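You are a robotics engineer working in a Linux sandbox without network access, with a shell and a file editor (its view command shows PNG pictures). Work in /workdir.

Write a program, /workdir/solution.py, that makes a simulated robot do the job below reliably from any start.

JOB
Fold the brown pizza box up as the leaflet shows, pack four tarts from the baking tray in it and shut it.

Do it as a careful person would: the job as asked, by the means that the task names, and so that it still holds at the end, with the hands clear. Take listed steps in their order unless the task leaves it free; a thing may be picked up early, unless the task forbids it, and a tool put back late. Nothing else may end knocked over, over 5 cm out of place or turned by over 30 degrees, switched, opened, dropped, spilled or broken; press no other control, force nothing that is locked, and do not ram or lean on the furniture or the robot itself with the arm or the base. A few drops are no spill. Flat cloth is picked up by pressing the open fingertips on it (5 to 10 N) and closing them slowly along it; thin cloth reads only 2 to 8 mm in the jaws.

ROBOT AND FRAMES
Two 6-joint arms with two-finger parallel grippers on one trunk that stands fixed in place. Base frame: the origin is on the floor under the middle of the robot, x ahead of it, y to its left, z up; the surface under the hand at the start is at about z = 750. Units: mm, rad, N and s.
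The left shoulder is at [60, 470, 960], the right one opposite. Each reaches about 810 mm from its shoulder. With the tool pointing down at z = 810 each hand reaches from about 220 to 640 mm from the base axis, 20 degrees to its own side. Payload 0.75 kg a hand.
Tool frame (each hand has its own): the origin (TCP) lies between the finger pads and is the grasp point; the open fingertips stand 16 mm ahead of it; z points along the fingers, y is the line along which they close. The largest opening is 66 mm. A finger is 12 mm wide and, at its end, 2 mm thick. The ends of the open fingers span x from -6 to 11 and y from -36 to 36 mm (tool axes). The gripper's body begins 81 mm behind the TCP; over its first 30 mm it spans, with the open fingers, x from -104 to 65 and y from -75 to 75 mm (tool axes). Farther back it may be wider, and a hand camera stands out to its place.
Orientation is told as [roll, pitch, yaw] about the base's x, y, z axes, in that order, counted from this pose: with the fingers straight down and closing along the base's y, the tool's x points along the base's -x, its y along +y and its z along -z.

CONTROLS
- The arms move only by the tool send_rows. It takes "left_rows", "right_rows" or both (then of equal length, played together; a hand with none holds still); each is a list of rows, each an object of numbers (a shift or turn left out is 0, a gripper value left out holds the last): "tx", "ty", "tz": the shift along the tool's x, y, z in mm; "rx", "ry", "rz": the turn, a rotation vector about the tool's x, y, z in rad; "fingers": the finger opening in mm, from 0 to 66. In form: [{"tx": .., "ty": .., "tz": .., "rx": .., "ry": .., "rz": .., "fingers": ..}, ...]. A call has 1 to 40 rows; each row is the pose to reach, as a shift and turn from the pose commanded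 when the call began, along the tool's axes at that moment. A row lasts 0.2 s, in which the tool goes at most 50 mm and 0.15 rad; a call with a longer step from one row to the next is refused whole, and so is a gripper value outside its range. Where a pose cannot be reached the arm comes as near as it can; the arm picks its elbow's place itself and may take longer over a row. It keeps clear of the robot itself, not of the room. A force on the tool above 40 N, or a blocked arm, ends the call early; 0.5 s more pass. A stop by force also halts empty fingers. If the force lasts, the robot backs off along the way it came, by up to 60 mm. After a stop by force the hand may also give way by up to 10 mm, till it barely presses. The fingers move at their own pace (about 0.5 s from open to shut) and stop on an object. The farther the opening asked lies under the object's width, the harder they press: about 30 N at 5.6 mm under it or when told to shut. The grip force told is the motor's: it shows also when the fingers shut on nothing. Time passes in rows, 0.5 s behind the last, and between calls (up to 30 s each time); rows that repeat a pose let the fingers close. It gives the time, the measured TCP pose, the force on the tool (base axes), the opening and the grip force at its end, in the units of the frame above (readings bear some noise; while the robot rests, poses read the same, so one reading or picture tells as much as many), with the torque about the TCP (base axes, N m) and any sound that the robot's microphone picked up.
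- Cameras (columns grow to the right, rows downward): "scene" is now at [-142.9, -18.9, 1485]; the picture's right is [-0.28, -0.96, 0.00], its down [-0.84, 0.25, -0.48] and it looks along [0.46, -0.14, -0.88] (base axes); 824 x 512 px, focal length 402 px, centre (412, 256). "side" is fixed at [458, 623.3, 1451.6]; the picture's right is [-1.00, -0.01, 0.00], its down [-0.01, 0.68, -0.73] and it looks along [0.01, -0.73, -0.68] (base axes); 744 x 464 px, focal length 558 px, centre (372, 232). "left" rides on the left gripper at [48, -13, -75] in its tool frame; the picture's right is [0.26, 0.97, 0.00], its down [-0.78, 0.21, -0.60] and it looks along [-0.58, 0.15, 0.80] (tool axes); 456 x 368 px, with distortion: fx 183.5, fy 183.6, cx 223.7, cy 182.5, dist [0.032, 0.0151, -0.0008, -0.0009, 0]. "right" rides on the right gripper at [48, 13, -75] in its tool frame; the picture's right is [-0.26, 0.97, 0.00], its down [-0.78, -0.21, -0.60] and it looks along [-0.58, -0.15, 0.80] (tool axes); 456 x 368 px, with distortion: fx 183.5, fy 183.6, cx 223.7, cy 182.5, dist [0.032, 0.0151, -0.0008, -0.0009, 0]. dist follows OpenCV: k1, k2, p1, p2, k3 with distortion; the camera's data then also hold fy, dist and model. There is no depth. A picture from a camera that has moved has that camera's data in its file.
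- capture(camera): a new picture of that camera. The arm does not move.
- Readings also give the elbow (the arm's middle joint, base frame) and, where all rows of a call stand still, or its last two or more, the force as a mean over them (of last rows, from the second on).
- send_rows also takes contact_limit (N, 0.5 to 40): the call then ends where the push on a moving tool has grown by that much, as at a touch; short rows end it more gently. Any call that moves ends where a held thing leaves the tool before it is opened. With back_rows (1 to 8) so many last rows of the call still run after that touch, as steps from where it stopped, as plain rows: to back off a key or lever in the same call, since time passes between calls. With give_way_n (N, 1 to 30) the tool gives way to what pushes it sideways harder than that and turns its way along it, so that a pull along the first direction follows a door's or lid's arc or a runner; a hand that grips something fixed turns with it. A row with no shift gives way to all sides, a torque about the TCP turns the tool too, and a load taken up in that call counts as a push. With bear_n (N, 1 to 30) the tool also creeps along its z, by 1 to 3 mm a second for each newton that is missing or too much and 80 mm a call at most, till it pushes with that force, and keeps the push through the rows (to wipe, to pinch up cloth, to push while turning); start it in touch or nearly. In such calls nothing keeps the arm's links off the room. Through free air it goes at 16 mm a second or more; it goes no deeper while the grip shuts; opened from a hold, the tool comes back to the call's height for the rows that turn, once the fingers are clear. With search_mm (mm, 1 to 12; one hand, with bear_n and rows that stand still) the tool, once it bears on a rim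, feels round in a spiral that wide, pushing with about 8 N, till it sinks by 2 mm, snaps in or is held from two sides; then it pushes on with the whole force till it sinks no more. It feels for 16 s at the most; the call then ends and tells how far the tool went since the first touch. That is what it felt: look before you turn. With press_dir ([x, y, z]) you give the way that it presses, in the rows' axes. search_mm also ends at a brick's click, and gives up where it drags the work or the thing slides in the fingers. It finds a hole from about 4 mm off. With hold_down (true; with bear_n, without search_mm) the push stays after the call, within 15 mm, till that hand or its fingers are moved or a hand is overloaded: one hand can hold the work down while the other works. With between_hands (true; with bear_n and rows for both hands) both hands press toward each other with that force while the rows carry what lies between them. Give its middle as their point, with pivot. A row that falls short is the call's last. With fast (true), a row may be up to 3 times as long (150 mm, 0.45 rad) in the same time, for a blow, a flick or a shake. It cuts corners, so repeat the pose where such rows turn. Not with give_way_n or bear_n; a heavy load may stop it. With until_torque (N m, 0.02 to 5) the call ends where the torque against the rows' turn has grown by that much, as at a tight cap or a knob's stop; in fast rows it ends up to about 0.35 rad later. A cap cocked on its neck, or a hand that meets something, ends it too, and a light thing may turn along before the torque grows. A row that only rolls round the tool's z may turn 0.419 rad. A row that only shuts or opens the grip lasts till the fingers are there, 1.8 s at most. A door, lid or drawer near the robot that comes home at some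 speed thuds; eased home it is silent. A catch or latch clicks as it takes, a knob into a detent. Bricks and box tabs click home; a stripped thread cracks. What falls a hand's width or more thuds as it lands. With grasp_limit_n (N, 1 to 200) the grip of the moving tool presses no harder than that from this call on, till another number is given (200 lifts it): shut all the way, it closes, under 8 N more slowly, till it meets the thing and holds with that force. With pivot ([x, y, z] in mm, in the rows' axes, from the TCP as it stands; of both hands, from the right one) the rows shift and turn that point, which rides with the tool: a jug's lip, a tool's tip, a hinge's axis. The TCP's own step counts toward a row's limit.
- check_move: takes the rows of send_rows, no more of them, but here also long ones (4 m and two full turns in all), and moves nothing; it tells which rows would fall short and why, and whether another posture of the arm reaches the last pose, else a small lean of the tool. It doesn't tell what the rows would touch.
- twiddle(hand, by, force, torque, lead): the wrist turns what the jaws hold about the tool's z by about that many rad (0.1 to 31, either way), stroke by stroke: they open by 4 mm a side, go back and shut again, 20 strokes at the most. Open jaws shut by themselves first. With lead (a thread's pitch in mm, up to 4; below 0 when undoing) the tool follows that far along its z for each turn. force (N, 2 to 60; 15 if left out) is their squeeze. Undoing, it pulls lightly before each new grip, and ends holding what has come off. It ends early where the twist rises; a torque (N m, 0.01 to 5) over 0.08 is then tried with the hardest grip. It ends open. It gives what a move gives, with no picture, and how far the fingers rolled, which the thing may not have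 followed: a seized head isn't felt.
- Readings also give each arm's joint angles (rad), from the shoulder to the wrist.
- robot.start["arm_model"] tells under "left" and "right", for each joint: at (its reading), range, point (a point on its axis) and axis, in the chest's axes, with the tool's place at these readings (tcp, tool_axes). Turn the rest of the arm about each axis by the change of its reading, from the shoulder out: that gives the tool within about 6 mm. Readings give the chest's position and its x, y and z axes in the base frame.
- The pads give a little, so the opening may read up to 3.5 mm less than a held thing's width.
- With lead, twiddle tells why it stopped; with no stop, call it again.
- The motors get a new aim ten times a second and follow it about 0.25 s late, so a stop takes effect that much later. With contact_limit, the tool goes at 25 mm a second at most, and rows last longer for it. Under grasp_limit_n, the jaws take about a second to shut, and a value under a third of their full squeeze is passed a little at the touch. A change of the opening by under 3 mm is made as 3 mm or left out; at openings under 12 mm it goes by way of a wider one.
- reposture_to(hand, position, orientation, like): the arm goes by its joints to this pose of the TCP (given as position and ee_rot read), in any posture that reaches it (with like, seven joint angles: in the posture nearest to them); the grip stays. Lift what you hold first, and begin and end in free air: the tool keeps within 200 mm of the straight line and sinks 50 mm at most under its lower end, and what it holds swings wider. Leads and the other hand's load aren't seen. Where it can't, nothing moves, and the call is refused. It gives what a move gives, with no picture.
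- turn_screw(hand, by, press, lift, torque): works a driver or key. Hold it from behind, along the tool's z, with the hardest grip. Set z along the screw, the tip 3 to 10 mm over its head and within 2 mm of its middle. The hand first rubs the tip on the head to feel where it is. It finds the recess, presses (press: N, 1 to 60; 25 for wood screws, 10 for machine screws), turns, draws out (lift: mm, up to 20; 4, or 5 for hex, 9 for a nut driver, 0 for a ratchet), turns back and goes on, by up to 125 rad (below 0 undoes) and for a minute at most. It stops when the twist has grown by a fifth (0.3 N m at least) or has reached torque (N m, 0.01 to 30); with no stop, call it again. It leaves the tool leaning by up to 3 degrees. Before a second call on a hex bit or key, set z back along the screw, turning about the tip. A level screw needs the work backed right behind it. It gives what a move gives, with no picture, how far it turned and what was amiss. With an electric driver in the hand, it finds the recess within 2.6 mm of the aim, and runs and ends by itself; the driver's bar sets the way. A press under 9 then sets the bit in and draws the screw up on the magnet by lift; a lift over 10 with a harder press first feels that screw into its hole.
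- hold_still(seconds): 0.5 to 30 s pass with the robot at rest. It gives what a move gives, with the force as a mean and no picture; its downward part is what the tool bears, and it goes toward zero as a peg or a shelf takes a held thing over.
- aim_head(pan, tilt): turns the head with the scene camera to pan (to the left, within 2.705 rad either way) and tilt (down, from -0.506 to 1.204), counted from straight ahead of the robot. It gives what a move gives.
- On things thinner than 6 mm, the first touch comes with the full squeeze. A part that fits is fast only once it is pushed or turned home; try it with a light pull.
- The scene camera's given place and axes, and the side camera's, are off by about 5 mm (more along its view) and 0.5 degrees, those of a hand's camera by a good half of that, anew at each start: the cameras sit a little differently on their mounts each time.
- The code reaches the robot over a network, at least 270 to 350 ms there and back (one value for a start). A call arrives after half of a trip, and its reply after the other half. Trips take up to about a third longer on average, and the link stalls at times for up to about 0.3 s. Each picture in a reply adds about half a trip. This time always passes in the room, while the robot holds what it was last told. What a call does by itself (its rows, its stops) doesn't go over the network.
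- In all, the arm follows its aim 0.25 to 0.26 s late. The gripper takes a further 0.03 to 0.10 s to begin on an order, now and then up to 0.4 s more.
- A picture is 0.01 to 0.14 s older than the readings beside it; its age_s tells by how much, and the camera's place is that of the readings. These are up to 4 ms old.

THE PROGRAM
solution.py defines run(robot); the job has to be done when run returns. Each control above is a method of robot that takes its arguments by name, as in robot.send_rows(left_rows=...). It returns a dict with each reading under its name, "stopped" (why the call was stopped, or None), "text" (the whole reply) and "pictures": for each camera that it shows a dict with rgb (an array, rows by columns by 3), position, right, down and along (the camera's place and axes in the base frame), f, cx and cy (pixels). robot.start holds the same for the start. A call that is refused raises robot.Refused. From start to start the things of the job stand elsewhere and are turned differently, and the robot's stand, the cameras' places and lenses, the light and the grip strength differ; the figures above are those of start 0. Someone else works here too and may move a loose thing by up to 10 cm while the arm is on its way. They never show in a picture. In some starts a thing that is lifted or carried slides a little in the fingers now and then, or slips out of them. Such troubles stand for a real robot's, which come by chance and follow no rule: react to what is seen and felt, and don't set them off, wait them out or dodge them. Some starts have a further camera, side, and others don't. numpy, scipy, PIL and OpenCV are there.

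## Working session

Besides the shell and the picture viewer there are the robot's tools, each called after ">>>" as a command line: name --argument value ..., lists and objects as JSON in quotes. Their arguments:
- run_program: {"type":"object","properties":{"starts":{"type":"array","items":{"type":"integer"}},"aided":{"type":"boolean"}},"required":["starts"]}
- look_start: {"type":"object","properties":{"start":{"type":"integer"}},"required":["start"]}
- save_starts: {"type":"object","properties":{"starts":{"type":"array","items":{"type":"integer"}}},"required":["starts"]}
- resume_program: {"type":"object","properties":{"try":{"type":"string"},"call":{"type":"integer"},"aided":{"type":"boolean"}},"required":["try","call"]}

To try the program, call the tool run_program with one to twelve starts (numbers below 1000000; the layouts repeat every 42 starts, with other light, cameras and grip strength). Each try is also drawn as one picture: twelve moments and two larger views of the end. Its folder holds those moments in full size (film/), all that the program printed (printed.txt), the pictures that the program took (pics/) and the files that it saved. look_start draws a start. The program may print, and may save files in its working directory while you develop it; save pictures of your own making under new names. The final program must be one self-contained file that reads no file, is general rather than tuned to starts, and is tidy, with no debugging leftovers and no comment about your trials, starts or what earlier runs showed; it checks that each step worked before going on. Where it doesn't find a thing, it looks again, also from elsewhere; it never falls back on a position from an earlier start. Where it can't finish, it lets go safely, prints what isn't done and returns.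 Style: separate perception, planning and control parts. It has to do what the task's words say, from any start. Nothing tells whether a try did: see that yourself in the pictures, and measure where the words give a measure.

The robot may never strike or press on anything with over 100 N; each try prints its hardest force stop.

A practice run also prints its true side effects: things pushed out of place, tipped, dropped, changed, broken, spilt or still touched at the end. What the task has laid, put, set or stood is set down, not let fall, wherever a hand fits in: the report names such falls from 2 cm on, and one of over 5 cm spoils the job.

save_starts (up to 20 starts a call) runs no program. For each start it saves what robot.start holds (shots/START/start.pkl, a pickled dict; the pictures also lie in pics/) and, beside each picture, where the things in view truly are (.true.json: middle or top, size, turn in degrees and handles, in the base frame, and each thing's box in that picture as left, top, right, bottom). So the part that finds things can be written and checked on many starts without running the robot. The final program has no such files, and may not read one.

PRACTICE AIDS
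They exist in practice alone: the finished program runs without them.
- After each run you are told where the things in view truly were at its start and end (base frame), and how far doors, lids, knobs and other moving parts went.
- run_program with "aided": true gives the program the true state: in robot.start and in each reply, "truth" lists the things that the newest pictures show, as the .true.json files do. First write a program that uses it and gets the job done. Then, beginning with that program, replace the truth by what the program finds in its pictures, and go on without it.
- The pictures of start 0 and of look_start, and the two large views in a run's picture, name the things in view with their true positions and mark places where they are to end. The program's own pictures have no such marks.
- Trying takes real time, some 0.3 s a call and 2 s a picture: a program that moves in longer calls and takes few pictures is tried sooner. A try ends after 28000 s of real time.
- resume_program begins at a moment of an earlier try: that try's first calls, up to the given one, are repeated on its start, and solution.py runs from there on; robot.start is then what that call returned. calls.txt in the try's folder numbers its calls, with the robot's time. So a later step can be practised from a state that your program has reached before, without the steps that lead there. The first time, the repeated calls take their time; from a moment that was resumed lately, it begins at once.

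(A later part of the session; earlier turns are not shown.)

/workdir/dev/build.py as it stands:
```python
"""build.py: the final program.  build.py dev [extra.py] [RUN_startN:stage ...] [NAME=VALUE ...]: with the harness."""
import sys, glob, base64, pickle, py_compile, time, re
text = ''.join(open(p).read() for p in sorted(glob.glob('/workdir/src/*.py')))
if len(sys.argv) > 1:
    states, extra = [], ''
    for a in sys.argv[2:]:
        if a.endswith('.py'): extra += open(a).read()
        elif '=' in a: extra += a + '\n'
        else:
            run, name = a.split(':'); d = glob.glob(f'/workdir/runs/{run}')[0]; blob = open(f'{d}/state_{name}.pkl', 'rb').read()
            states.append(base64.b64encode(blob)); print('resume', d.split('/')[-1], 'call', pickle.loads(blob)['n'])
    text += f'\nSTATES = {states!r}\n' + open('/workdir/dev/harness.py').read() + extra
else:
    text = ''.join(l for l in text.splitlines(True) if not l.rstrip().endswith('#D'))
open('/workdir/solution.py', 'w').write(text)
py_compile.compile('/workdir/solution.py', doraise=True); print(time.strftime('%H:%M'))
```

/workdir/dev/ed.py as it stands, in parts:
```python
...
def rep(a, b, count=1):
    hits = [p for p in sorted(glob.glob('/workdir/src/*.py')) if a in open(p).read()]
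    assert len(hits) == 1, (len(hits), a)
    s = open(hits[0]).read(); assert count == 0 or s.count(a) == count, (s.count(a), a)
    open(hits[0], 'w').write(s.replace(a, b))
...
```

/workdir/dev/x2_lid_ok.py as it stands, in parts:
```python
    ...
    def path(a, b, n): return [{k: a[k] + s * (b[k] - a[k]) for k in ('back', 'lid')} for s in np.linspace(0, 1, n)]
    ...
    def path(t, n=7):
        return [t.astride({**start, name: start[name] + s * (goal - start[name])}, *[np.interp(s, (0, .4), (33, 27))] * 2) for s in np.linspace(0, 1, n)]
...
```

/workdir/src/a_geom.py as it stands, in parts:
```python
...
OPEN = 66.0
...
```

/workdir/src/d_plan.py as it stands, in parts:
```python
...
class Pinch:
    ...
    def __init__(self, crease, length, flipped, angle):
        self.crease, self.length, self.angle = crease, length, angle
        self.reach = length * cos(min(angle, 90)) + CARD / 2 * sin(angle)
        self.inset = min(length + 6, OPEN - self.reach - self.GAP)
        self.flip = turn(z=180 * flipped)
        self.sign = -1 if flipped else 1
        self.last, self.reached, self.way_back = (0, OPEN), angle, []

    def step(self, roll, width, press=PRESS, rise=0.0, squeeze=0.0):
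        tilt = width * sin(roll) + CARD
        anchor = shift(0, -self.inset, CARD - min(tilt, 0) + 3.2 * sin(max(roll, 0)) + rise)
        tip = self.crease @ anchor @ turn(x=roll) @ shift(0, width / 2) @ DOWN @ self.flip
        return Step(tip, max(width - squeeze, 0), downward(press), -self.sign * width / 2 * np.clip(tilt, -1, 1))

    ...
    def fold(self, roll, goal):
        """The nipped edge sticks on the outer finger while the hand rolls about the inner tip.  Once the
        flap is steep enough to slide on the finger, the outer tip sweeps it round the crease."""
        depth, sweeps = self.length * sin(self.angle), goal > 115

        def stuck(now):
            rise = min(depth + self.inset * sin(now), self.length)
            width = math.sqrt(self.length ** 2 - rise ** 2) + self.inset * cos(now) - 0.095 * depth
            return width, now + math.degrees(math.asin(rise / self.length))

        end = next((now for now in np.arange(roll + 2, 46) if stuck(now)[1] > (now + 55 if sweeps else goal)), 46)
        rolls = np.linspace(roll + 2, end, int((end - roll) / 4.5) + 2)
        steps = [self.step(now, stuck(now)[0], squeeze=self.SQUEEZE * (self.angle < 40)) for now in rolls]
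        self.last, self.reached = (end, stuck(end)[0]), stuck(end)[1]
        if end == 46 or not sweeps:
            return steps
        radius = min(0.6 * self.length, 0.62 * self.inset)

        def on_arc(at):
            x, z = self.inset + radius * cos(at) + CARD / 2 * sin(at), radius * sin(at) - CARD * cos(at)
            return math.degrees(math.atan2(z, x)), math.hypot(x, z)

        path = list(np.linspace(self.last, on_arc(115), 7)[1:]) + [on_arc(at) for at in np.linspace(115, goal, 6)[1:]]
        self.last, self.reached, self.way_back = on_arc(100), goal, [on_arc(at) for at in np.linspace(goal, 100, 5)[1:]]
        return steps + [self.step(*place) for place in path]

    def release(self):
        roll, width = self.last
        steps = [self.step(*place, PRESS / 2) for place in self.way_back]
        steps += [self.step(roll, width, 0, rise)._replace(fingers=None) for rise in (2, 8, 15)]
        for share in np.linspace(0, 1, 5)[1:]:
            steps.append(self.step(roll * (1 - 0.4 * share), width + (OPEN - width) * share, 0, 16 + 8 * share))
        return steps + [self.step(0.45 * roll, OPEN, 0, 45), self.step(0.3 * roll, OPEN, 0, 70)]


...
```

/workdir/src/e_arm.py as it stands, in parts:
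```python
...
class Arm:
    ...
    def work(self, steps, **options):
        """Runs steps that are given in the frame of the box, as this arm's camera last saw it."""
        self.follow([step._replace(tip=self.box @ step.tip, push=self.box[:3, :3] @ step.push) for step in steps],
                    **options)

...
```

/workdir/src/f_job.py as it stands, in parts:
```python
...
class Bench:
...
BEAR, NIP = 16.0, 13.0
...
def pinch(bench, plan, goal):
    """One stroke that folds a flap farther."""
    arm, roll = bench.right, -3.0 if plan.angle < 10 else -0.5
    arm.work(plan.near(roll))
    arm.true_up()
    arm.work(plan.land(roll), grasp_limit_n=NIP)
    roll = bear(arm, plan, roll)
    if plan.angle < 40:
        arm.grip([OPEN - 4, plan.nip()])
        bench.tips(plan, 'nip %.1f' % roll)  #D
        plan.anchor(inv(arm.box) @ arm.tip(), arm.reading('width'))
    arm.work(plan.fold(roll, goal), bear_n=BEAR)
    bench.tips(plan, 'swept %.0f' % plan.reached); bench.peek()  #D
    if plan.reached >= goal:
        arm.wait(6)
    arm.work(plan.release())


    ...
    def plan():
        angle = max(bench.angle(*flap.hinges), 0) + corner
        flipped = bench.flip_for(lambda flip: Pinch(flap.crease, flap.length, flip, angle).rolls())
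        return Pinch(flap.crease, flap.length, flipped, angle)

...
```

>>> run_program --starts '[0,1,6]' --aided true

```text
start 0: the program ran to its end; ended at 104 s after 49 calls; force stops 1, the hardest at 48 N; side effects: tart box right side is still touched; picture: runs/057_start0/film.png
truly, at the start (base frame, mm): brown pizza box middle [438.0, -149.0, 751.0], turned 156.0 degrees; tart middle [501.0, 224.0, 764.0], turned 87.0 degrees; brown pizza box inside top [438.0, -150.0, 753.0], turned 156.0 degrees; tart middle [564.0, 124.0, 764.0], turned 37.0 degrees; tart middle [583.0, 206.0, 764.0], turned 137.0 degrees; tart middle [482.0, 143.0, 764.0], turned -13.0 degrees; baking tray middle [532.0, 174.0, 754.0], turned -13.0 degrees; brown pizza box right front ear middle [385.0, 3.0, 751.0], turned to -0.0 degrees (shut 90.0, open 0.0); brown pizza box right side middle [337.0, -104.0, 751.0], turned to 0.0 degrees (shut 90.0, open 0.0); red towel middle [416.0, 440.0, 771.0], its own corners [[446.0, 491.0, 751.0], [460.0, 377.0, 751.0], [414.0, 402.0, 787.0], [389.0, 546.0, 751.0]], 27% lying open; brown pizza box right back ear middle [291.0, -209.0, 751.0], turned to 0.0 degrees (shut 90.0, open 0.0); brown pizza box inner wall middle [508.0, 7.0, 751.0], turned to 0.0 degrees (shut 90.0, open 0.0); brown pizza box wall top middle [497.0, -18.0, 751.0], turned to -0.0 degrees (shut 90.0, open 0.0); brown pizza box front wall middle [486.0, -43.0, 751.0], turned to -0.0 degrees (shut 90.0, open 0.0); brown pizza box back wall middle [391.0, -255.0, 751.0], turned to -0.0 degrees (shut 90.0, open 0.0); brown pizza box right lid wing middle [253.0, -317.0, 751.0], turned to 0.0 degrees (shut 90.0, open 0.0)
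truly, at the end (base frame, mm): brown pizza box middle [437.0, -232.0, 751.0], turned 158.0 degrees; tart middle [501.0, 224.0, 764.0], turned 87.0 degrees; brown pizza box inside top [437.0, -234.0, 753.0], turned 158.0 degrees; tart middle [564.0, 124.0, 764.0], turned 37.0 degrees; tart middle [583.0, 206.0, 764.0], turned 137.0 degrees; tart middle [482.0, 143.0, 764.0], turned -13.0 degrees; brown pizza box right side middle [335.0, -191.0, 751.0], turned to -0.0 degrees (shut 90.0, open 0.0); brown pizza box right back ear middle [292.0, -298.0, 752.0], turned to 1.3 degrees (shut 90.0, open 0.0); brown pizza box right front ear middle [378.0, -82.0, 752.0], turned to 0.7 degrees (shut 90.0, open 0.0); brown pizza box back wall middle [394.0, -340.0, 752.0], turned to 0.0 degrees (shut 90.0, open 0.0); brown pizza box front wall middle [480.0, -125.0, 752.0], turned to 0.0 degrees (shut 90.0, open 0.0); brown pizza box wall top middle [491.0, -99.0, 752.0], turned to -0.0 degrees (shut 90.0, open 0.0); brown pizza box inner wall middle [501.0, -74.0, 752.0], turned to -0.0 degrees (shut 90.0, open 0.0); brown pizza box left side middle [540.0, -273.0, 752.0], turned to 0.1 degrees (shut 90.0, open 0.0); brown pizza box right lid wing middle [259.0, -408.0, 752.0], turned to 0.0 degrees (shut 90.0, open 0.0); brown pizza box left back ear middle [497.0, -380.0, 752.0], turned to 0.1 degrees (shut 90.0, open 0.0)
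truly, parts that move: brown pizza box right front ear turns from 90 (shut) to 0 (open) degrees: -0 at the start, -0 to 0.7 on the way, 0.7 at the end; brown pizza box right side turns from 90 (shut) to 0 (open) degrees: 0 at the start, -0.2 to 0.1 on the way, -0 at the end; brown pizza box right back ear turns from 90 (shut) to 0 (open) degrees: 0 at the start, 0 to 1.3 on the way, 1.3 at the end; brown pizza box inner wall turns from 90 (shut) to 0 (open) degrees: 0 at the start, 0 to 0 on the way, -0 at the end; brown pizza box wall top turns from 90 (shut) to 0 (open) degrees: -0 at the start, -0 to -0 on the way, -0 at the end; brown pizza box front wall turns from 90 (shut) to 0 (open) degrees: -0 at the start, -0 to -0 on the way, 0 at the end; brown pizza box back wall turns from 90 (shut) to 0 (open) degrees: -0 at the start, -0 to -0 on the way, 0 at the end; brown pizza box right lid wing turns from 90 (shut) to 0 (open) degrees: 0 at the start, 0 to 0 on the way, 0 at the end

start 1: the program ran to its end; ended at 92 s after 44 calls; force stops 0; side effects: none; picture: runs/057_start1/film.png
truly, at the start (base frame, mm): brown pizza box middle [333.0, -138.0, 751.0], turned 173.0 degrees; tart middle [493.0, 263.0, 764.0], turned 144.0 degrees; brown pizza box inside top [333.0, -140.0, 753.0], turned 173.0 degrees; tart middle [401.0, 188.0, 764.0], turned -6.0 degrees; tart middle [409.0, 271.0, 764.0], turned 94.0 degrees; tart middle [484.0, 179.0, 764.0], turned 44.0 degrees; brown pizza box front wall middle [348.0, -23.0, 751.0], turned to -0.0 degrees (shut 90.0, open 0.0); brown pizza box wall top middle [351.0, 4.0, 751.0], turned to -0.0 degrees (shut 90.0, open 0.0); brown pizza box inner wall middle [354.0, 31.0, 751.0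], turned to 0.0 degrees (shut 90.0, open 0.0); brown pizza box left front ear middle [457.0, -35.0, 751.0], turned to -0.0 degrees (shut 90.0, open 0.0); brown pizza box right front ear middle [238.0, -8.0, 751.0], turned to -0.0 degrees (shut 90.0, open 0.0); brown pizza box left side middle [443.0, -152.0, 751.0], turned to 0.0 degrees (shut 90.0, open 0.0); brown pizza box right side middle [223.0, -124.0, 751.0], turned to 0.0 degrees (shut 90.0, open 0.0); baking tray middle [447.0, 225.0, 754.0], turned -6.0 degrees; brown pizza box back wall middle [318.0, -253.0, 751.0], turned to -0.0 degrees (shut 90.0, open 0.0); brown pizza box left back ear middle [428.0, -266.0, 751.0], turned to 0.0 degrees (shut 90.0, open 0.0)
truly, at the end (base frame, mm): brown pizza box middle [367.0, -143.0, 751.0], turned 171.0 degrees; tart middle [493.0, 263.0, 764.0], turned 144.0 degrees; brown pizza box inside top [367.0, -144.0, 753.0], turned 171.0 degrees; tart middle [401.0, 188.0, 764.0], turned -6.0 degrees; tart middle [409.0, 271.0, 764.0], turned 94.0 degrees; tart middle [484.0, 179.0, 764.0], turned 44.0 degrees; brown pizza box right side middle [258.0, -126.0, 752.0], turned to 0.6 degrees (shut 90.0, open 0.0); brown pizza box right back ear middle [240.0, -239.0, 752.0], turned to 0.1 degrees (shut 90.0, open 0.0); brown pizza box right front ear middle [276.0, -10.0, 752.0], turned to 0.5 degrees (shut 90.0, open 0.0); brown pizza box back wall middle [349.0, -257.0, 751.0], turned to -0.0 degrees (shut 90.0, open 0.0); brown pizza box front wall middle [385.0, -28.0, 752.0], turned to 0.5 degrees (shut 90.0, open 0.0); brown pizza box wall top middle [389.0, -1.0, 752.0], turned to 0.0 degrees (shut 90.0, open 0.0); brown pizza box inner wall middle [394.0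, 25.0, 752.0], turned to 0.0 degrees (shut 90.0, open 0.0); brown pizza box left side middle [477.0, -160.0, 752.0], turned to 0.1 degrees (shut 90.0, open 0.0); brown pizza box left back ear middle [459.0, -274.0, 752.0], turned to 0.2 degrees (shut 90.0, open 0.0); brown pizza box left front ear middle [495.0, -44.0, 752.0], turned to 0.5 degrees (shut 90.0, open 0.0)
truly, parts that move: brown pizza box front wall turns from 90 (shut) to 0 (open) degrees: -0 at the start, -0 to 0.5 on the way, 0.5 at the end; brown pizza box wall top turns from 90 (shut) to 0 (open) degrees: -0 at the start, -0 to -0 on the way, 0 at the end; brown pizza box inner wall turns from 90 (shut) to 0 (open) degrees: 0 at the start, 0 to 0 on the way, 0 at the end; brown pizza box left front ear turns from 90 (shut) to 0 (open) degrees: -0 at the start, -0 to 0.5 on the way, 0.5 at the end; brown pizza box right front ear turns from 90 (shut) to 0 (open) degrees: -0 at the start, -0 to 0.5 on the way, 0.5 at the end; brown pizza box left side turns from 90 (shut) to 0 (open) degrees: 0 at the start, 0 to 0.1 on the way, 0.1 at the end; brown pizza box right side turns from 90 (shut) to 0 (open) degrees: 0 at the start, 0 to 0.6 on the way, 0.6 at the end; brown pizza box back wall turns from 90 (shut) to 0 (open) degrees: -0 at the start, -1.7 to -0 on the way, -0 at the end

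start 6: the program ran to its end; ended at 92 s after 45 calls; force stops 0; side effects: none; picture: runs/057_start6/film.png
truly, at the start (base frame, mm): brown pizza box middle [366.0, -313.0, 751.0], turned 168.0 degrees; tart middle [309.0, 50.0, 764.0], turned -118.0 degrees; brown pizza box inside top [366.0, -314.0, 753.0], turned 168.0 degrees; tart middle [396.0, -31.0, 764.0], turned 92.0 degrees; tart middle [393.0, 53.0, 764.0], turned 142.0 degrees; tart middle [312.0, -34.0, 764.0], turned -168.0 degrees; baking tray middle [352.0, 10.0, 754.0], turned 92.0 degrees; brown pizza box right side middle [258.0, -290.0, 751.0], turned to 0.0 degrees (shut 90.0, open 0.0); brown pizza box front wall middle [389.0, -199.0, 751.0], turned to -0.0 degrees (shut 90.0, open 0.0); brown pizza box right front ear middle [281.0, -175.0, 751.0], turned to -0.0 degrees (shut 90.0, open 0.0); brown pizza box wall top middle [395.0, -172.0, 751.0], turned to -0.0 degrees (shut 90.0, open 0.0); brown pizza box inner wall middle [400.0, -146.0, 751.0], turned to 0.0 degrees (shut 90.0, open 0.0); brown pizza box back wall middle [343.0, -426.0, 751.0], turned to -0.0 degrees (shut 90.0, open 0.0); brown pizza box right back ear middle [235.0, -403.0, 751.0], turned to 0.0 degrees (shut 90.0, open 0.0); brown pizza box left side middle [474.0, -335.0, 751.0], turned to 0.0 degrees (shut 90.0, open 0.0); brown pizza box left front ear middle [498.0, -220.0, 751.0], turned to -0.0 degrees (shut 90.0, open 0.0)
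truly, at the end (base frame, mm): brown pizza box middle [363.0, -314.0, 751.0], turned 169.0 degrees; tart middle [309.0, 50.0, 764.0], turned -118.0 degrees; brown pizza box inside top [362.0, -315.0, 753.0], turned 169.0 degrees; tart middle [396.0, -31.0, 764.0], turned 92.0 degrees; tart middle [393.0, 53.0, 764.0], turned 142.0 degrees; tart middle [312.0, -34.0, 764.0], turned -168.0 degrees; brown pizza box right side middle [254.0, -292.0, 752.0], turned to 0.1 degrees (shut 90.0, open 0.0); brown pizza box right front ear middle [277.0, -177.0, 752.0], turned to 0.0 degrees (shut 90.0, open 0.0); brown pizza box right back ear middle [232.0, -405.0, 752.0], turned to 0.1 degrees (shut 90.0, open 0.0); brown pizza box front wall middle [385.0, -200.0, 752.0], turned to 0.0 degrees (shut 90.0, open 0.0); brown pizza box back wall middle [340.0, -427.0, 752.0], turned to 0.0 degrees (shut 90.0, open 0.0); brown pizza box wall top middle [391.0, -173.0, 752.0], turned to -0.0 degrees (shut 90.0, open 0.0); brown pizza box inner wall middle [396.0, -147.0, 752.0], turned to -0.0 degrees (shut 90.0, open 0.0); brown pizza box left side middle [471.0, -335.0, 752.0], turned to 0.0 degrees (shut 90.0, open 0.0); brown pizza box left front ear middle [494.0, -220.0, 752.0], turned to 0.0 degrees (shut 90.0, open 0.0); brown pizza box left back ear middle [449.0, -448.0, 752.0], turned to 0.0 degrees (shut 90.0, open 0.0)
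truly, parts that move: brown pizza box right side turns from 90 (shut) to 0 (open) degrees: 0 at the start, 0 to 0.1 on the way, 0.1 at the end; brown pizza box front wall turns from 90 (shut) to 0 (open) degrees: -0 at the start, -0 to -0 on the way, 0 at the end; brown pizza box right front ear turns from 90 (shut) to 0 (open) degrees: -0 at the start, -0 to -0 on the way, 0 at the end; brown pizza box wall top turns from 90 (shut) to 0 (open) degrees: -0 at the start, -0 to -0 on the way, -0 at the end; brown pizza box inner wall turns from 90 (shut) to 0 (open) degrees: 0 at the start, 0 to 0 on the way, -0 at the end; brown pizza box back wall turns from 90 (shut) to 0 (open) degrees: -0 at the start, -0 to 0.1 on the way, 0 at the end; brown pizza box right back ear turns from 90 (shut) to 0 (open) degrees: 0 at the start, 0 to 0.1 on the way, 0.1 at the end; brown pizza box left side turns from 90 (shut) to 0 (open) degrees: 0 at the start, 0 to 0 on the way, 0 at the end
```

```bash
cd /workdir && for s in 0 1 6; do echo "--- $s"; grep -v look runs/057_start$s/out.txt | cut -c1-200; done
```

```text
--- 0
6 scan 0.81 [442 -156 -23] T[438 -149 -24]
24 roll -3 force 10 in [-31 6] /30 out [35 3] w66 g0 F [-3 0 21]
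   lifted 1.0 [0 -0 -2]
28 roll -3 force 13 in [-29 6] /30 out [37 2] w66 g0 F [-5 3 28]
   lifted 1.0 [1 1 -2]
32 roll -3 force 16 in [-29 6] /30 out [37 3] w66 g0 F [-2 1 27]
   lifted 1.0 [0 -0 -2]
36 roll -3 force 19 in [-30 6] /30 out [36 2] w66 g0 F [2 -1 28]
   lifted 1.0 [-1 -0 -2]
40 roll -3 force 22 in [-29 6] /30 out [37 2] w66 g0 F [-4 2 39]
   lifted 1.0 [-0 -0 -2]
44 roll -3 force 25 in [-31 6] /30 out [35 2] w66 g0 F [-2 0 38]
   lifted 1.0 [0 -0 -3]
   STOP 48 stopped in row 10 (right hand): the force on the tool passed its limit [-0.2, -0.4, 3.6]
FAILURE the right arm was stopped in row 10 (right hand): the force on the tool passed its limit at 48 N (the readings are from after the stop); the commanded pose is now the measured one send:1148 < 
real 68 s
--- 1
6 scan 0.73 [336 -152 -7] T[333 -138 -7]
24 roll 46 force 10 in [-33 4] /30 out [13 50] w65 g0 F [2 -0 7]
   lifted 1.0 [3 1 -2]
28 roll 46 force 13 in [-31 3] /30 out [14 49] w64 g0 F [-4 2 13]
   lifted 1.0 [3 2 -2]
32 roll 46 force 16 in [-31 3] /30 out [14 49] w64 g0 F [-0 1 13]
   lifted 1.0 [2 2 -2]
36 roll 46 force 19 in [-32 3] /30 out [12 48] w63 g0 F [-0 0 18]
   lifted 1.0 [2 2 -2]
40 roll 46 force 22 in [-32 3] /30 out [12 47] w62 g0 F [-2 -0 22]
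   lifted 40.0 [2 2 -4]
   after roll 26 lifted 1.0
real 69 s
--- 6
6 scan 0.78 [374 -306 -12] T[366 -313 -12]
19 roll 25 force 10 in [-31 3] /30 out [29 31] w66 g0 F [1 -1 7]
   lifted 1.0 [-1 -0 -2]
23 roll 25 force 13 in [-30 4] /30 out [29 31] w66 g0 F [0 -1 10]
   lifted 1.0 [1 -0 -3]
27 roll 25 force 16 in [-29 3] /30 out [29 31] w65 g0 F [1 -1 20]
   lifted 1.0 [-0 -0 -3]
31 roll 25 force 19 in [-30 3] /30 out [29 30] w65 g0 F [0 -1 21]
   lifted 1.0 [-2 0 -2]
35 roll 25 force 22 in [-30 3] /30 out [28 30] w64 g0 F [1 -2 26]
   lifted 1.0 [1 0 -3]
39 roll 25 force 25 in [-30 3] /30 out [29 30] w64 g0 F [2 -2 29]
   lifted 1.0 [1 -0 -2]
43 roll 25 force 28 in [-30 3] /30 out [28 30] w64 g0 F [3 -3 37]
   lifted 1.0 [-1 -0 -2]
real 58 s
```

```bash
cd /workdir && cat dev/ed.py | head -20; python3 - <<'EOF'
import sys; sys.path.insert(0,'dev')
from ed import *
rep("""        self.last, self.reached = (end, stuck(end)[0]), stuck(end)[1]
        if end == 46 or not sweeps:
            return steps
""","""        (width, self.reached), last = stuck(end), (end, stuck(end)[0])
        if end == 46 or not sweeps:
            self.way_back = np.linspace(last, (min(end, 20), OPEN), 6)[1:]
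            return steps
""")
rep("path = list(np.linspace(self.last, on_arc(115), 7)[1:])","path = list(np.linspace(last, on_arc(115), 7)[1:])")
rep("self.last, self.reached, self.way_back = on_arc(100), goal, [on_arc(at) for at in np.linspace(goal, 100, 5)[1:]]","self.reached, self.way_back = goal, [on_arc(at) for at in np.linspace(goal, 100, 5)[1:]]")
rep("self.last, self.reached, self.way_back = (0, OPEN), angle, []","self.reached, self.way_back = angle, []")
rep("""        roll, width = self.last
        steps = [self.step(*place""","""        \"\"\"The hand rolls back before it lifts, as a steeply rolled fingertip may have dug into the card.\"\"\"
        roll, width = self.way_back[-1]
        steps = [self.step(*place""")
rep("(width, self.reached), last = stuck(end), (end, stuck(end)[0])","last, self.reached = (end, stuck(end)[0]), stuck(end)[1]")
rep("arm.work(plan.fold(roll, goal), bear_n=BEAR)","arm.work(plan.fold(roll, goal), bear_n=BEAR - 2)")
EOF
python3 dev/build.py dev MAX_TROUBLES=2 && python3 dev/dry.py 0 | tail -3
```

```text
import glob
def rep(a, b, count=1):
    hits = [p for p in sorted(glob.glob('/workdir/src/*.py')) if a in open(p).read()]
    assert len(hits) == 1, (len(hits), a)
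    s = open(hits[0]).read(); assert count == 0 or s.count(a) == count, (s.count(a), a)
    open(hits[0], 'w').write(s.replace(a, b))
def between(a, b, new):
    hits = [p for p in sorted(glob.glob('/workdir/src/*.py')) if a in open(p).read()]
    assert len(hits) == 1, (len(hits), a)
    s = open(hits[0]).read(); i = s.index(a); j = s.index(b, i + 1) if b else len(s)
    open(hits[0], 'w').write(s[:i] + new + s[j:])
00:19
0 sim time 908
```

>>> run_program --starts '[0,1,6,14]' --aided true

```text
start 0: the program ran to its end; ended at 1021 s after 436 calls; force stops 0; side effects: tart box roll is still touched; tart box left front ear is still touched; tart box inner is still touched; picture: runs/058_start0/film.png
truly, at the start (base frame, mm): brown pizza box middle [438.0, -149.0, 751.0], turned 156.0 degrees; tart middle [501.0, 224.0, 764.0], turned 87.0 degrees; brown pizza box inside top [438.0, -150.0, 753.0], turned 156.0 degrees; tart middle [564.0, 124.0, 764.0], turned 37.0 degrees; tart middle [583.0, 206.0, 764.0], turned 137.0 degrees; tart middle [482.0, 143.0, 764.0], turned -13.0 degrees; baking tray middle [532.0, 174.0, 754.0], turned -13.0 degrees; brown pizza box right front ear middle [385.0, 3.0, 751.0], turned to -0.0 degrees (shut 90.0, open 0.0); brown pizza box right side middle [337.0, -104.0, 751.0], turned to 0.0 degrees (shut 90.0, open 0.0); red towel middle [416.0, 440.0, 771.0], its own corners [[446.0, 491.0, 751.0], [460.0, 377.0, 751.0], [414.0, 402.0, 787.0], [389.0, 546.0, 751.0]], 27% lying open; brown pizza box right back ear middle [291.0, -209.0, 751.0], turned to 0.0 degrees (shut 90.0, open 0.0); brown pizza box inner wall middle [508.0, 7.0, 751.0], turned to 0.0 degrees (shut 90.0, open 0.0); brown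 pizza box wall top middle [497.0, -18.0, 751.0], turned to -0.0 degrees (shut 90.0, open 0.0); brown pizza box front wall middle [486.0, -43.0, 751.0], turned to -0.0 degrees (shut 90.0, open 0.0); brown pizza box back wall middle [391.0, -255.0, 751.0], turned to -0.0 degrees (shut 90.0, open 0.0); brown pizza box right lid wing middle [253.0, -317.0, 751.0], turned to 0.0 degrees (shut 90.0, open 0.0)
truly, at the end (base frame, mm): brown pizza box middle [381.0, -230.0, 770.0], turned -173.0 degrees; tart middle [501.0, 224.0, 764.0], turned 87.0 degrees; brown pizza box inside top [381.0, -231.0, 771.0], turned -173.0 degrees; tart middle [564.0, 124.0, 764.0], turned 37.0 degrees; tart middle [583.0, 206.0, 764.0], turned 137.0 degrees; tart middle [482.0, 143.0, 764.0], turned -13.0 degrees; brown pizza box left front ear middle [437.0, -124.0, 783.0], turned to 78.6 degrees (shut 90.0, open 0.0); brown pizza box wall top middle [367.0, -111.0, 793.0], turned to 20.7 degrees (shut 90.0, open 0.0); brown pizza box inner wall middle [368.0, -123.0, 816.0], turned to 48.4 degrees (shut 90.0, open 0.0); brown pizza box front wall middle [369.0, -126.0, 771.0], turned to 64.8 degrees (shut 90.0, open 0.0); brown pizza box left side middle [475.0, -214.0, 792.0], turned to 68.8 degrees (shut 90.0, open 0.0); brown pizza box right front ear middle [307.0, -143.0, 781.0], turned to 85.1 degrees (shut 90.0, open 0.0); brown pizza box right side middle [289.0, -236.0, 793.0], turned to 78.0 degrees (shut 90.0, open 0.0); brown pizza box left back ear middle [460.0, -303.0, 819.0], turned to 87.1 degrees (shut 90.0, open 0.0); brown pizza box back wall middle [394.0, -343.0, 792.0], turned to -2.9 degrees (shut 90.0, open 0.0); brown pizza box right back ear middle [326.0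, -319.0, 816.0], turned to 86.7 degrees (shut 90.0, open 0.0)
truly, parts that move: brown pizza box right front ear turns from 90 (shut) to 0 (open) degrees: -0 at the start, -0.4 to 146.8 on the way, 85.1 at the end; brown pizza box right side turns from 90 (shut) to 0 (open) degrees: 0 at the start, 0 to 132.7 on the way, 78 at the end; brown pizza box right back ear turns from 90 (shut) to 0 (open) degrees: 0 at the start, -0.4 to 147.6 on the way, 86.7 at the end; brown pizza box inner wall turns from 90 (shut) to 0 (open) degrees: 0 at the start, -0.3 to 118.1 on the way, 48.4 at the end; brown pizza box wall top turns from 90 (shut) to 0 (open) degrees: -0 at the start, -0 to 40.5 on the way, 20.7 at the end; brown pizza box front wall turns from 90 (shut) to 0 (open) degrees: -0 at the start, -0.3 to 93.7 on the way, 64.8 at the end; brown pizza box back wall turns from 90 (shut) to 0 (open) degrees: -0 at the start, -3 to 1 on the way, -2.9 at the end; brown pizza box right lid wing turns from 90 (shut) to 0 (open) degrees: 0 at the start, 0 to 0.2 on the way, 0.1 at the end

start 1: the program ran to its end; ended at 151 s after 67 calls; force stops 0; side effects: none; picture: runs/058_start1/film.png
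truly, at the start (base frame, mm): brown pizza box middle [333.0, -138.0, 751.0], turned 173.0 degrees; tart middle [493.0, 263.0, 764.0], turned 144.0 degrees; brown pizza box inside top [333.0, -140.0, 753.0], turned 173.0 degrees; tart middle [401.0, 188.0, 764.0], turned -6.0 degrees; tart middle [409.0, 271.0, 764.0], turned 94.0 degrees; tart middle [484.0, 179.0, 764.0], turned 44.0 degrees; brown pizza box front wall middle [348.0, -23.0, 751.0], turned to -0.0 degrees (shut 90.0, open 0.0); brown pizza box wall top middle [351.0, 4.0, 751.0], turned to -0.0 degrees (shut 90.0, open 0.0); brown pizza box inner wall middle [354.0, 31.0, 751.0], turned to 0.0 degrees (shut 90.0, open 0.0); brown pizza box left front ear middle [457.0, -35.0, 751.0], turned to -0.0 degrees (shut 90.0, open 0.0); brown pizza box right front ear middle [238.0, -8.0, 751.0], turned to -0.0 degrees (shut 90.0, open 0.0); brown pizza box left side middle [443.0, -152.0, 751.0], turned to 0.0 degrees (shut 90.0, open 0.0); brown pizza box right side middle [223.0, -124.0, 751.0], turned to 0.0 degrees (shut 90.0, open 0.0); baking tray middle [447.0, 225.0, 754.0], turned -6.0 degrees; brown pizza box back wall middle [318.0, -253.0, 751.0], turned to -0.0 degrees (shut 90.0, open 0.0); brown pizza box left back ear middle [428.0, -266.0, 751.0], turned to 0.0 degrees (shut 90.0, open 0.0)
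truly, at the end (base frame, mm): brown pizza box middle [363.0, -143.0, 751.0], turned 172.0 degrees; tart middle [493.0, 263.0, 764.0], turned 144.0 degrees; brown pizza box inside top [363.0, -145.0, 753.0], turned 172.0 degrees; tart middle [401.0, 188.0, 764.0], turned -6.0 degrees; tart middle [409.0, 271.0, 764.0], turned 94.0 degrees; tart middle [484.0, 179.0, 764.0], turned 44.0 degrees; brown pizza box right side middle [254.0, -128.0, 752.0], turned to 0.1 degrees (shut 90.0, open 0.0); brown pizza box right back ear middle [238.0, -242.0, 752.0], turned to 0.1 degrees (shut 90.0, open 0.0); brown pizza box right front ear middle [270.0, -11.0, 752.0], turned to 0.0 degrees (shut 90.0, open 0.0); brown pizza box back wall middle [347.0, -258.0, 752.0], turned to 0.0 degrees (shut 90.0, open 0.0); brown pizza box front wall middle [380.0, -28.0, 752.0], turned to 0.0 degrees (shut 90.0, open 0.0); brown pizza box wall top middle [383.0, -1.0, 752.0], turned to -0.0 degrees (shut 90.0, open 0.0); brown pizza box inner wall middle [387.0, 25.0, 752.0], turned to -0.0 degrees (shut 90.0, open 0.0); brown pizza box left side middle [473.0, -158.0, 752.0], turned to 0.1 degrees (shut 90.0, open 0.0); brown pizza box right lid wing middle [232.0, -356.0, 752.0], turned to 0.1 degrees (shut 90.0, open 0.0); brown pizza box left back ear middle [457.0, -273.0, 752.0], turned to 0.1 degrees (shut 90.0, open 0.0)
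truly, parts that move: brown pizza box front wall turns from 90 (shut) to 0 (open) degrees: -0 at the start, -0 to -0 on the way, 0 at the end; brown pizza box wall top turns from 90 (shut) to 0 (open) degrees: -0 at the start, -0 to -0 on the way, -0 at the end; brown pizza box inner wall turns from 90 (shut) to 0 (open) degrees: 0 at the start, 0 to 0 on the way, -0 at the end; brown pizza box left front ear turns from 90 (shut) to 0 (open) degrees: -0 at the start, -0 to -0 on the way, 0 at the end; brown pizza box right front ear turns from 90 (shut) to 0 (open) degrees: -0 at the start, -0 to -0 on the way, 0 at the end; brown pizza box left side turns from 90 (shut) to 0 (open) degrees: 0 at the start, 0 to 0.1 on the way, 0.1 at the end; brown pizza box right side turns from 90 (shut) to 0 (open) degrees: 0 at the start, 0 to 0.4 on the way, 0.1 at the end; brown pizza box back wall turns from 90 (shut) to 0 (open) degrees: -0 at the start, -0 to 0.1 on the way, 0 at the end

start 6: the program ran to its end; ended at 164 s after 91 calls; force stops 1, the hardest at 40 N; side effects: tart box is still touched; picture: runs/058_start6/film.png
truly, at the start (base frame, mm): brown pizza box middle [366.0, -313.0, 751.0], turned 168.0 degrees; tart middle [309.0, 50.0, 764.0], turned -118.0 degrees; brown pizza box inside top [366.0, -314.0, 753.0], turned 168.0 degrees; tart middle [396.0, -31.0, 764.0], turned 92.0 degrees; tart middle [393.0, 53.0, 764.0], turned 142.0 degrees; tart middle [312.0, -34.0, 764.0], turned -168.0 degrees; baking tray middle [352.0, 10.0, 754.0], turned 92.0 degrees; brown pizza box right side middle [258.0, -290.0, 751.0], turned to 0.0 degrees (shut 90.0, open 0.0); brown pizza box front wall middle [389.0, -199.0, 751.0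], turned to -0.0 degrees (shut 90.0, open 0.0); brown pizza box right front ear middle [281.0, -175.0, 751.0], turned to -0.0 degrees (shut 90.0, open 0.0); brown pizza box wall top middle [395.0, -172.0, 751.0], turned to -0.0 degrees (shut 90.0, open 0.0); brown pizza box inner wall middle [400.0, -146.0, 751.0], turned to 0.0 degrees (shut 90.0, open 0.0); brown pizza box back wall middle [343.0, -426.0, 751.0], turned to -0.0 degrees (shut 90.0, open 0.0); brown pizza box right back ear middle [235.0, -403.0, 751.0], turned to 0.0 degrees (shut 90.0, open 0.0); brown pizza box left side middle [474.0, -335.0, 751.0], turned to 0.0 degrees (shut 90.0, open 0.0); brown pizza box left front ear middle [498.0, -220.0, 751.0], turned to -0.0 degrees (shut 90.0, open 0.0)
truly, at the end (base frame, mm): brown pizza box middle [359.0, -310.0, 751.0], turned 169.0 degrees; tart middle [309.0, 50.0, 764.0], turned -118.0 degrees; brown pizza box inside top [359.0, -312.0, 753.0], turned 169.0 degrees; tart middle [396.0, -31.0, 764.0], turned 92.0 degrees; tart middle [393.0, 53.0, 764.0], turned 142.0 degrees; tart middle [312.0, -34.0, 764.0], turned -168.0 degrees; brown pizza box right side middle [250.0, -289.0, 752.0], turned to 0.1 degrees (shut 90.0, open 0.0); brown pizza box right front ear middle [272.0, -174.0, 752.0], turned to 0.0 degrees (shut 90.0, open 0.0); brown pizza box right back ear middle [229.0, -402.0, 752.0], turned to 0.2 degrees (shut 90.0, open 0.0); brown pizza box front wall middle [381.0, -196.0, 752.0], turned to 0.0 degrees (shut 90.0, open 0.0); brown pizza box back wall middle [337.0, -424.0, 752.0], turned to 0.1 degrees (shut 90.0, open 0.0); brown pizza box wall top middle [386.0, -169.0, 752.0], turned to -0.0 degrees (shut 90.0,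 open 0.0); brown pizza box inner wall middle [391.0, -143.0, 752.0], turned to -0.0 degrees (shut 90.0, open 0.0); brown pizza box left side middle [468.0, -331.0, 752.0], turned to 0.0 degrees (shut 90.0, open 0.0); brown pizza box right lid wing middle [217.0, -516.0, 752.0], turned to 0.1 degrees (shut 90.0, open 0.0); red towel middle [366.0, 340.0, 771.0], its own corners [[396.0, 391.0, 751.0], [410.0, 277.0, 751.0], [364.0, 302.0, 787.0], [339.0, 446.0, 751.0]], 27% lying open
truly, parts that move: brown pizza box right side turns from 90 (shut) to 0 (open) degrees: 0 at the start, 0 to 0.5 on the way, 0.1 at the end; brown pizza box front wall turns from 90 (shut) to 0 (open) degrees: -0 at the start, -0 to 0.1 on the way, 0 at the end; brown pizza box right front ear turns from 90 (shut) to 0 (open) degrees: -0 at the start, -0 to -0 on the way, 0 at the end; brown pizza box wall top turns from 90 (shut) to 0 (open) degrees: -0 at the start, -0 to -0 on the way, -0 at the end; brown pizza box inner wall turns from 90 (shut) to 0 (open) degrees: 0 at the start, 0 to 0 on the way, -0 at the end; brown pizza box back wall turns from 90 (shut) to 0 (open) degrees: -0 at the start, -0 to 0.1 on the way, 0.1 at the end; brown pizza box right back ear turns from 90 (shut) to 0 (open) degrees: 0 at the start, 0 to 0.2 on the way, 0.2 at the end; brown pizza box left side turns from 90 (shut) to 0 (open) degrees: 0 at the start, 0 to 0 on the way, 0 at the end

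start 14: the program ran to its end; ended at 331 s after 164 calls; force stops 0; side effects: none; picture: runs/058_start14/film.png
truly, at the start (base frame, mm): brown pizza box middle [409.0, -345.0, 751.0], turned -152.0 degrees; tart middle [371.0, -13.0, 764.0], turned 38.0 degrees; brown pizza box inside top [410.0, -347.0, 753.0], turned -152.0 degrees; tart middle [438.0, 39.0, 764.0], turned 88.0 degrees; tart middle [320.0, 54.0, 764.0], turned 138.0 degrees; tart middle [386.0, 105.0, 764.0], turned -172.0 degrees; baking tray middle [379.0, 46.0, 754.0], turned 38.0 degrees; brown pizza box inner wall middle [330.0, -195.0, 751.0], turned to 0.0 degrees (shut 90.0, open 0.0); brown pizza box front wall middle [355.0, -243.0, 751.0], turned to -0.0 degrees (shut 90.0, open 0.0); brown pizza box wall top middle [343.0, -219.0, 751.0], turned to -0.0 degrees (shut 90.0, open 0.0); brown pizza box left front ear middle [452.0, -190.0, 751.0], turned to -0.0 degrees (shut 90.0, open 0.0); brown pizza box right front ear middle [257.0, -293.0, 751.0], turned to -0.0 degrees (shut 90.0, open 0.0); brown pizza box right side middle [311.0, -397.0, 751.0], turned to 0.0 degrees (shut 90.0, open 0.0); red towel middle [366.0, 340.0, 771.0], its own corners [[396.0, 391.0, 751.0], [410.0, 277.0, 751.0], [364.0, 302.0, 787.0], [339.0, 446.0, 751.0]], 27% lying open; brown pizza box left side middle [507.0, -294.0, 751.0], turned to 0.0 degrees (shut 90.0, open 0.0); brown pizza box back wall middle [463.0, -448.0, 751.0], turned to -0.0 degrees (shut 90.0, open 0.0)
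truly, at the end (base frame, mm): brown pizza box middle [326.0, -307.0, 752.0], turned -176.0 degrees; tart middle [371.0, -13.0, 764.0], turned 38.0 degrees; brown pizza box inside top [326.0, -309.0, 753.0], turned -176.0 degrees; tart middle [438.0, 39.0, 764.0], turned 88.0 degrees; tart middle [320.0, 54.0, 764.0], turned 138.0 degrees; tart middle [386.0, 105.0, 764.0], turned -172.0 degrees; brown pizza box right side middle [235.0, -314.0, 775.0], turned to 78.7 degrees (shut 90.0, open 0.0); brown pizza box right front ear middle [227.0, -196.0, 775.0], turned to -0.8 degrees (shut 90.0, open 0.0); brown pizza box right back ear middle [243.0, -429.0, 775.0], turned to -0.9 degrees (shut 90.0, open 0.0); brown pizza box front wall middle [318.0, -192.0, 752.0], turned to 0.1 degrees (shut 90.0, open 0.0); brown pizza box back wall middle [334.0, -423.0, 752.0], turned to -0.0 degrees (shut 90.0, open 0.0); brown pizza box wall top middle [316.0, -164.0, 752.0], turned to -0.1 degrees (shut 90.0, open 0.0); brown pizza box left side middle [419.0, -301.0, 775.0], turned to 74.6 degrees (shut 90.0, open 0.0); brown pizza box inner wall middle [314.0, -138.0, 752.0], turned to -0.0 degrees (shut 90.0, open 0.0); brown pizza box left front ear middle [411.0, -184.0, 775.0], turned to 0.3 degrees (shut 90.0, open 0.0); brown pizza box left back ear middle [427.0, -416.0, 775.0], turned to 0.2 degrees (shut 90.0, open 0.0)
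truly, parts that move: brown pizza box inner wall turns from 90 (shut) to 0 (open) degrees: 0 at the start, 0 to 0 on the way, -0 at the end; brown pizza box front wall turns from 90 (shut) to 0 (open) degrees: -0 at the start, -0 to 0.6 on the way, 0.1 at the end; brown pizza box wall top turns from 90 (shut) to 0 (open) degrees: -0 at the start, -0.1 to -0 on the way, -0.1 at the end; brown pizza box left front ear turns from 90 (shut) to 0 (open) degrees: -0 at the start, -0 to 0.4 on the way, 0.3 at the end; brown pizza box right front ear turns from 90 (shut) to 0 (open) degrees: -0 at the start, -10.5 to -0 on the way, -0.8 at the end; brown pizza box right side turns from 90 (shut) to 0 (open) degrees: 0 at the start, 0 to 139.9 on the way, 78.7 at the end; brown pizza box left side turns from 90 (shut) to 0 (open) degrees: 0 at the start, 0 to 127.3 on the way, 74.6 at the end; brown pizza box back wall turns from 90 (shut) to 0 (open) degrees: -0 at the start, -0 to 0.3 on the way, -0 at the end
```

```bash
cd /workdir && for s in 1 6; do echo "--- $s"; sed -n '/stage 1/,$p' runs/058_start$s/out.txt | cut -c1-170 | grep -v "^[0-9]* lookR.*] $"; done; echo --- 14;  sed -n '/stage 1/,$p' runs/058_start14/out.txt | cut -c1-170 | grep -v "^[0-9]* lookR.*] $" | grep -v peek
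```

```text
--- 1
== stage 1 folding the sides call 14 t29
26 nip -1.8 in [-11 2] /12 out [48 0] w59 g12 F [-4 2 16]
27 swept 56 in [-9 2] /11 out [26 37] w49 g0 F [-1 1 19]
28 peek [366 -141 -8] 
39 nip -2.4 in [-10 2] /12 out [48 -0] w58 g11 F [1 1 14]
40 swept 55 in [-8 2] /10 out [24 35] w46 g0 F [3 -2 18]
41 peek [364 -142 -8] 
   TEXT 49 right hand out of reach, approached as far as the arm can: row 6 (row 6: the arm would meet the robot's body; short by 5.0 mm and 0.017 rad)
   STOP 49 short of its goal [0.1, 1.2, 11.3]
50 TROUBLE the right arm was short of its goal pinch:1415 < crease:1445 < fold_sides:1766
51 peek [363 -143 -8] 
59 scan 0.81 [367 -157 -8] T[363 -143 -8]
   TEXT 65 right hand out of reach, approached as far as the arm can: row 6 (row 6: the arm would meet the robot's body; short by 4.0 mm and 0.017 rad)
   STOP 65 short of its goal [-1.3, -1.5, 16.7]
66 TROUBLE the right arm was short of its goal pinch:1415 < crease:1445 < fold_sides:1766
67 peek [363 -143 -8] 
GAVE UP
real 89 s
--- 6
== stage 1 folding the sides call 14 t30
20 nip -2.4 in [-9 3] /12 out [48 0] w58 g10 F [-1 -0 15]
21 swept 55 in [-7 4] /10 out [25 37] w46 g0 F [-1 1 17]
22 peek [363 -312 -11] 
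26 lookR 147/19 s0 [366 -314 -11] z0 T[363 -312 -11] ns=3(0)
33 nip -2.4 in [-10 3] /12 out [48 0] w58 g12 F [-1 1 16]
34 swept 58 in [-8 3] /10 out [26 37] w48 g0 F [-0 3 18]
35 peek [360 -312 -11] 
56 nip -17.4 in [-7 3] /12 out [54 -1] w61 g10 F [-2 2 16]
   STOP 57 stopped in row 5 (right hand): the force on the tool passed its limit  [-0.1, -0.1, 7.3]
58 TROUBLE the right arm was stopped in row 5 (right hand): the force on the tool passed its limit at 40 N (the readings are from after the stop); the commanded  pinch:14
59 peek [357 -310 -11] 
67 scan 0.77 [367 -307 -11] T[362 -310 -11]
75 nip -2.4 in [-8 3] /12 out [49 0] w56 g11 F [-1 0 13]
76 swept 56 in [-6 4] /8 out [27 37] w47 g0 F [-2 2 20]
77 peek [359 -310 -11] 
   TEXT 89 right hand out of reach, approached as far as the arm can: row 1 (row 1: the arm would meet the robot's body; short by 3.0 mm and 0.017 rad)
   STOP 89 short of its goal [-0.1, 1.3, 8.1]
90 TROUBLE the right arm was short of its goal bear:1406 < pinch:1416 < crease:1445 < fold_sides:1766
91 peek [359 -310 -11] 
GAVE UP
real 91 s
--- 14
== stage 1 folding the sides call 14 t30
21 nip -2.4 in [-7 2] /12 out [50 -0] w57 g11 F [1 0 15]
22 swept 54 in [-4 3] /9 out [27 35] w45 g0 F [0 1 16]
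27 lookR 144/17 s0 [407 -348 27] z1 T[409 -346 28] ns=23(17)
34 nip -0.5 in [-11 3] /15 out [45 2] w56 g9 F [-0 2 17]
35 swept 80 in [-7 4] /13 out [22 35] w42 g7 F [0 9 13]
40 lookR 152/16 s1 [418 -344 27] z1 T[420 -342 27] ns=34(32)
45 nip -0.5 in [-13 2] /20 out [43 2] w55 g7 F [0 -2 17]
46 swept 101 in [-8 4] /17 out [12 25] w30 g2 F [2 7 20]
51 lookR 158/17 s1 [424 -343 27] z1 T[427 -340 27] ns=53(49)
   STOP 57 stopped in row 13 (right hand): the held thing left the tool; the comm [-2.5, -1.2, 3.6]
59 swept 148 in [-36 4] /29 out [-21 15] w19 g0 F [1 7 13]
65 lookR 158/24 s5 [452 -335 23] z1 T[456 -331 23] ns=74(70)
71 swept 148 in [-44 3] /45 out [-22 19] w27 g3 F [-0 2 25]
77 lookR 147/34 s0 [457 -332 22] z1 T[460 -329 22] ns=80(80)
90 nip -1.8 in [-12 3] /12 out [48 1] w60 g12 F [-0 2 14]
91 swept 57 in [-12 3] /12 out [22 38] w48 g0 F [-0 0 15]
96 lookR 150/23 s0 [384 -295 0] z1 T[387 -291 1] fs=3(5)
104 nip -1.2 in [-12 2] /12 out [48 0] w60 g13 F [-1 1 16]
105 swept 60 in [-9 4] /12 out [23 36] w46 g0 F [-1 2 14]
110 lookR 156/13 s1 [373 -298 1] z1 T[375 -295 1] fs=17(19)
115 nip -0.5 in [-14 2] /14 out [45 2] w59 g11 F [1 -2 18]
116 swept 77 in [-12 4] /14 out [18 34] w42 g4 F [-0 4 13]
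121 lookR 150/16 s1 [358 -302 1] z1 T[360 -299 1] fs=25(30)
126 nip -0.5 in [-14 2] /17 out [41 2] w55 g7 F [1 -0 19]
127 swept 88 in [-13 4] /14 out [13 31] w37 g7 F [-1 6 12]
132 lookR 141/26 s2 [341 -307 1] z1 T[344 -304 2] fs=39(38)
137 nip -0.5 in [-22 2] /22 out [34 1] w56 g8 F [2 -6 21]
138 swept 148 in [-16 4] /21 out [-6 13] w14 g2 F [2 1 12]
144 lookR 152/15 s2 [325 -311 4] z1 T[326 -307 4] fs=78(75)
== stage 2 folding the ears call 144 t298
   TEXT 147 right hand out of reach, approached as far as the arm can: row 3 (row 3: the arm would meet the robot's body; short by 7.0 mm and 0.0 rad)
   STOP 147 short of its goal [-0.6, -0.4, 2.2]
148 TROUBLE the right arm was short of its goal carry:1364 < bring:1382 < twist:1773 < fold_ears:1777
157 scan 0.78 [325 -297 3] T[326 -307 4]
   TEXT 162 right hand out of reach, approached as far as the arm can: row 3 (row 3: the arm would meet the robot's body; short by 12.0 mm and 0.0 rad)
   STOP 162 short of its goal [0.8, 0.2, 1.9]
163 TROUBLE the right arm was short of its goal carry:1364 < bring:1382 < twist:1773 < fold_ears:1777
GAVE UP
real 201 s
```

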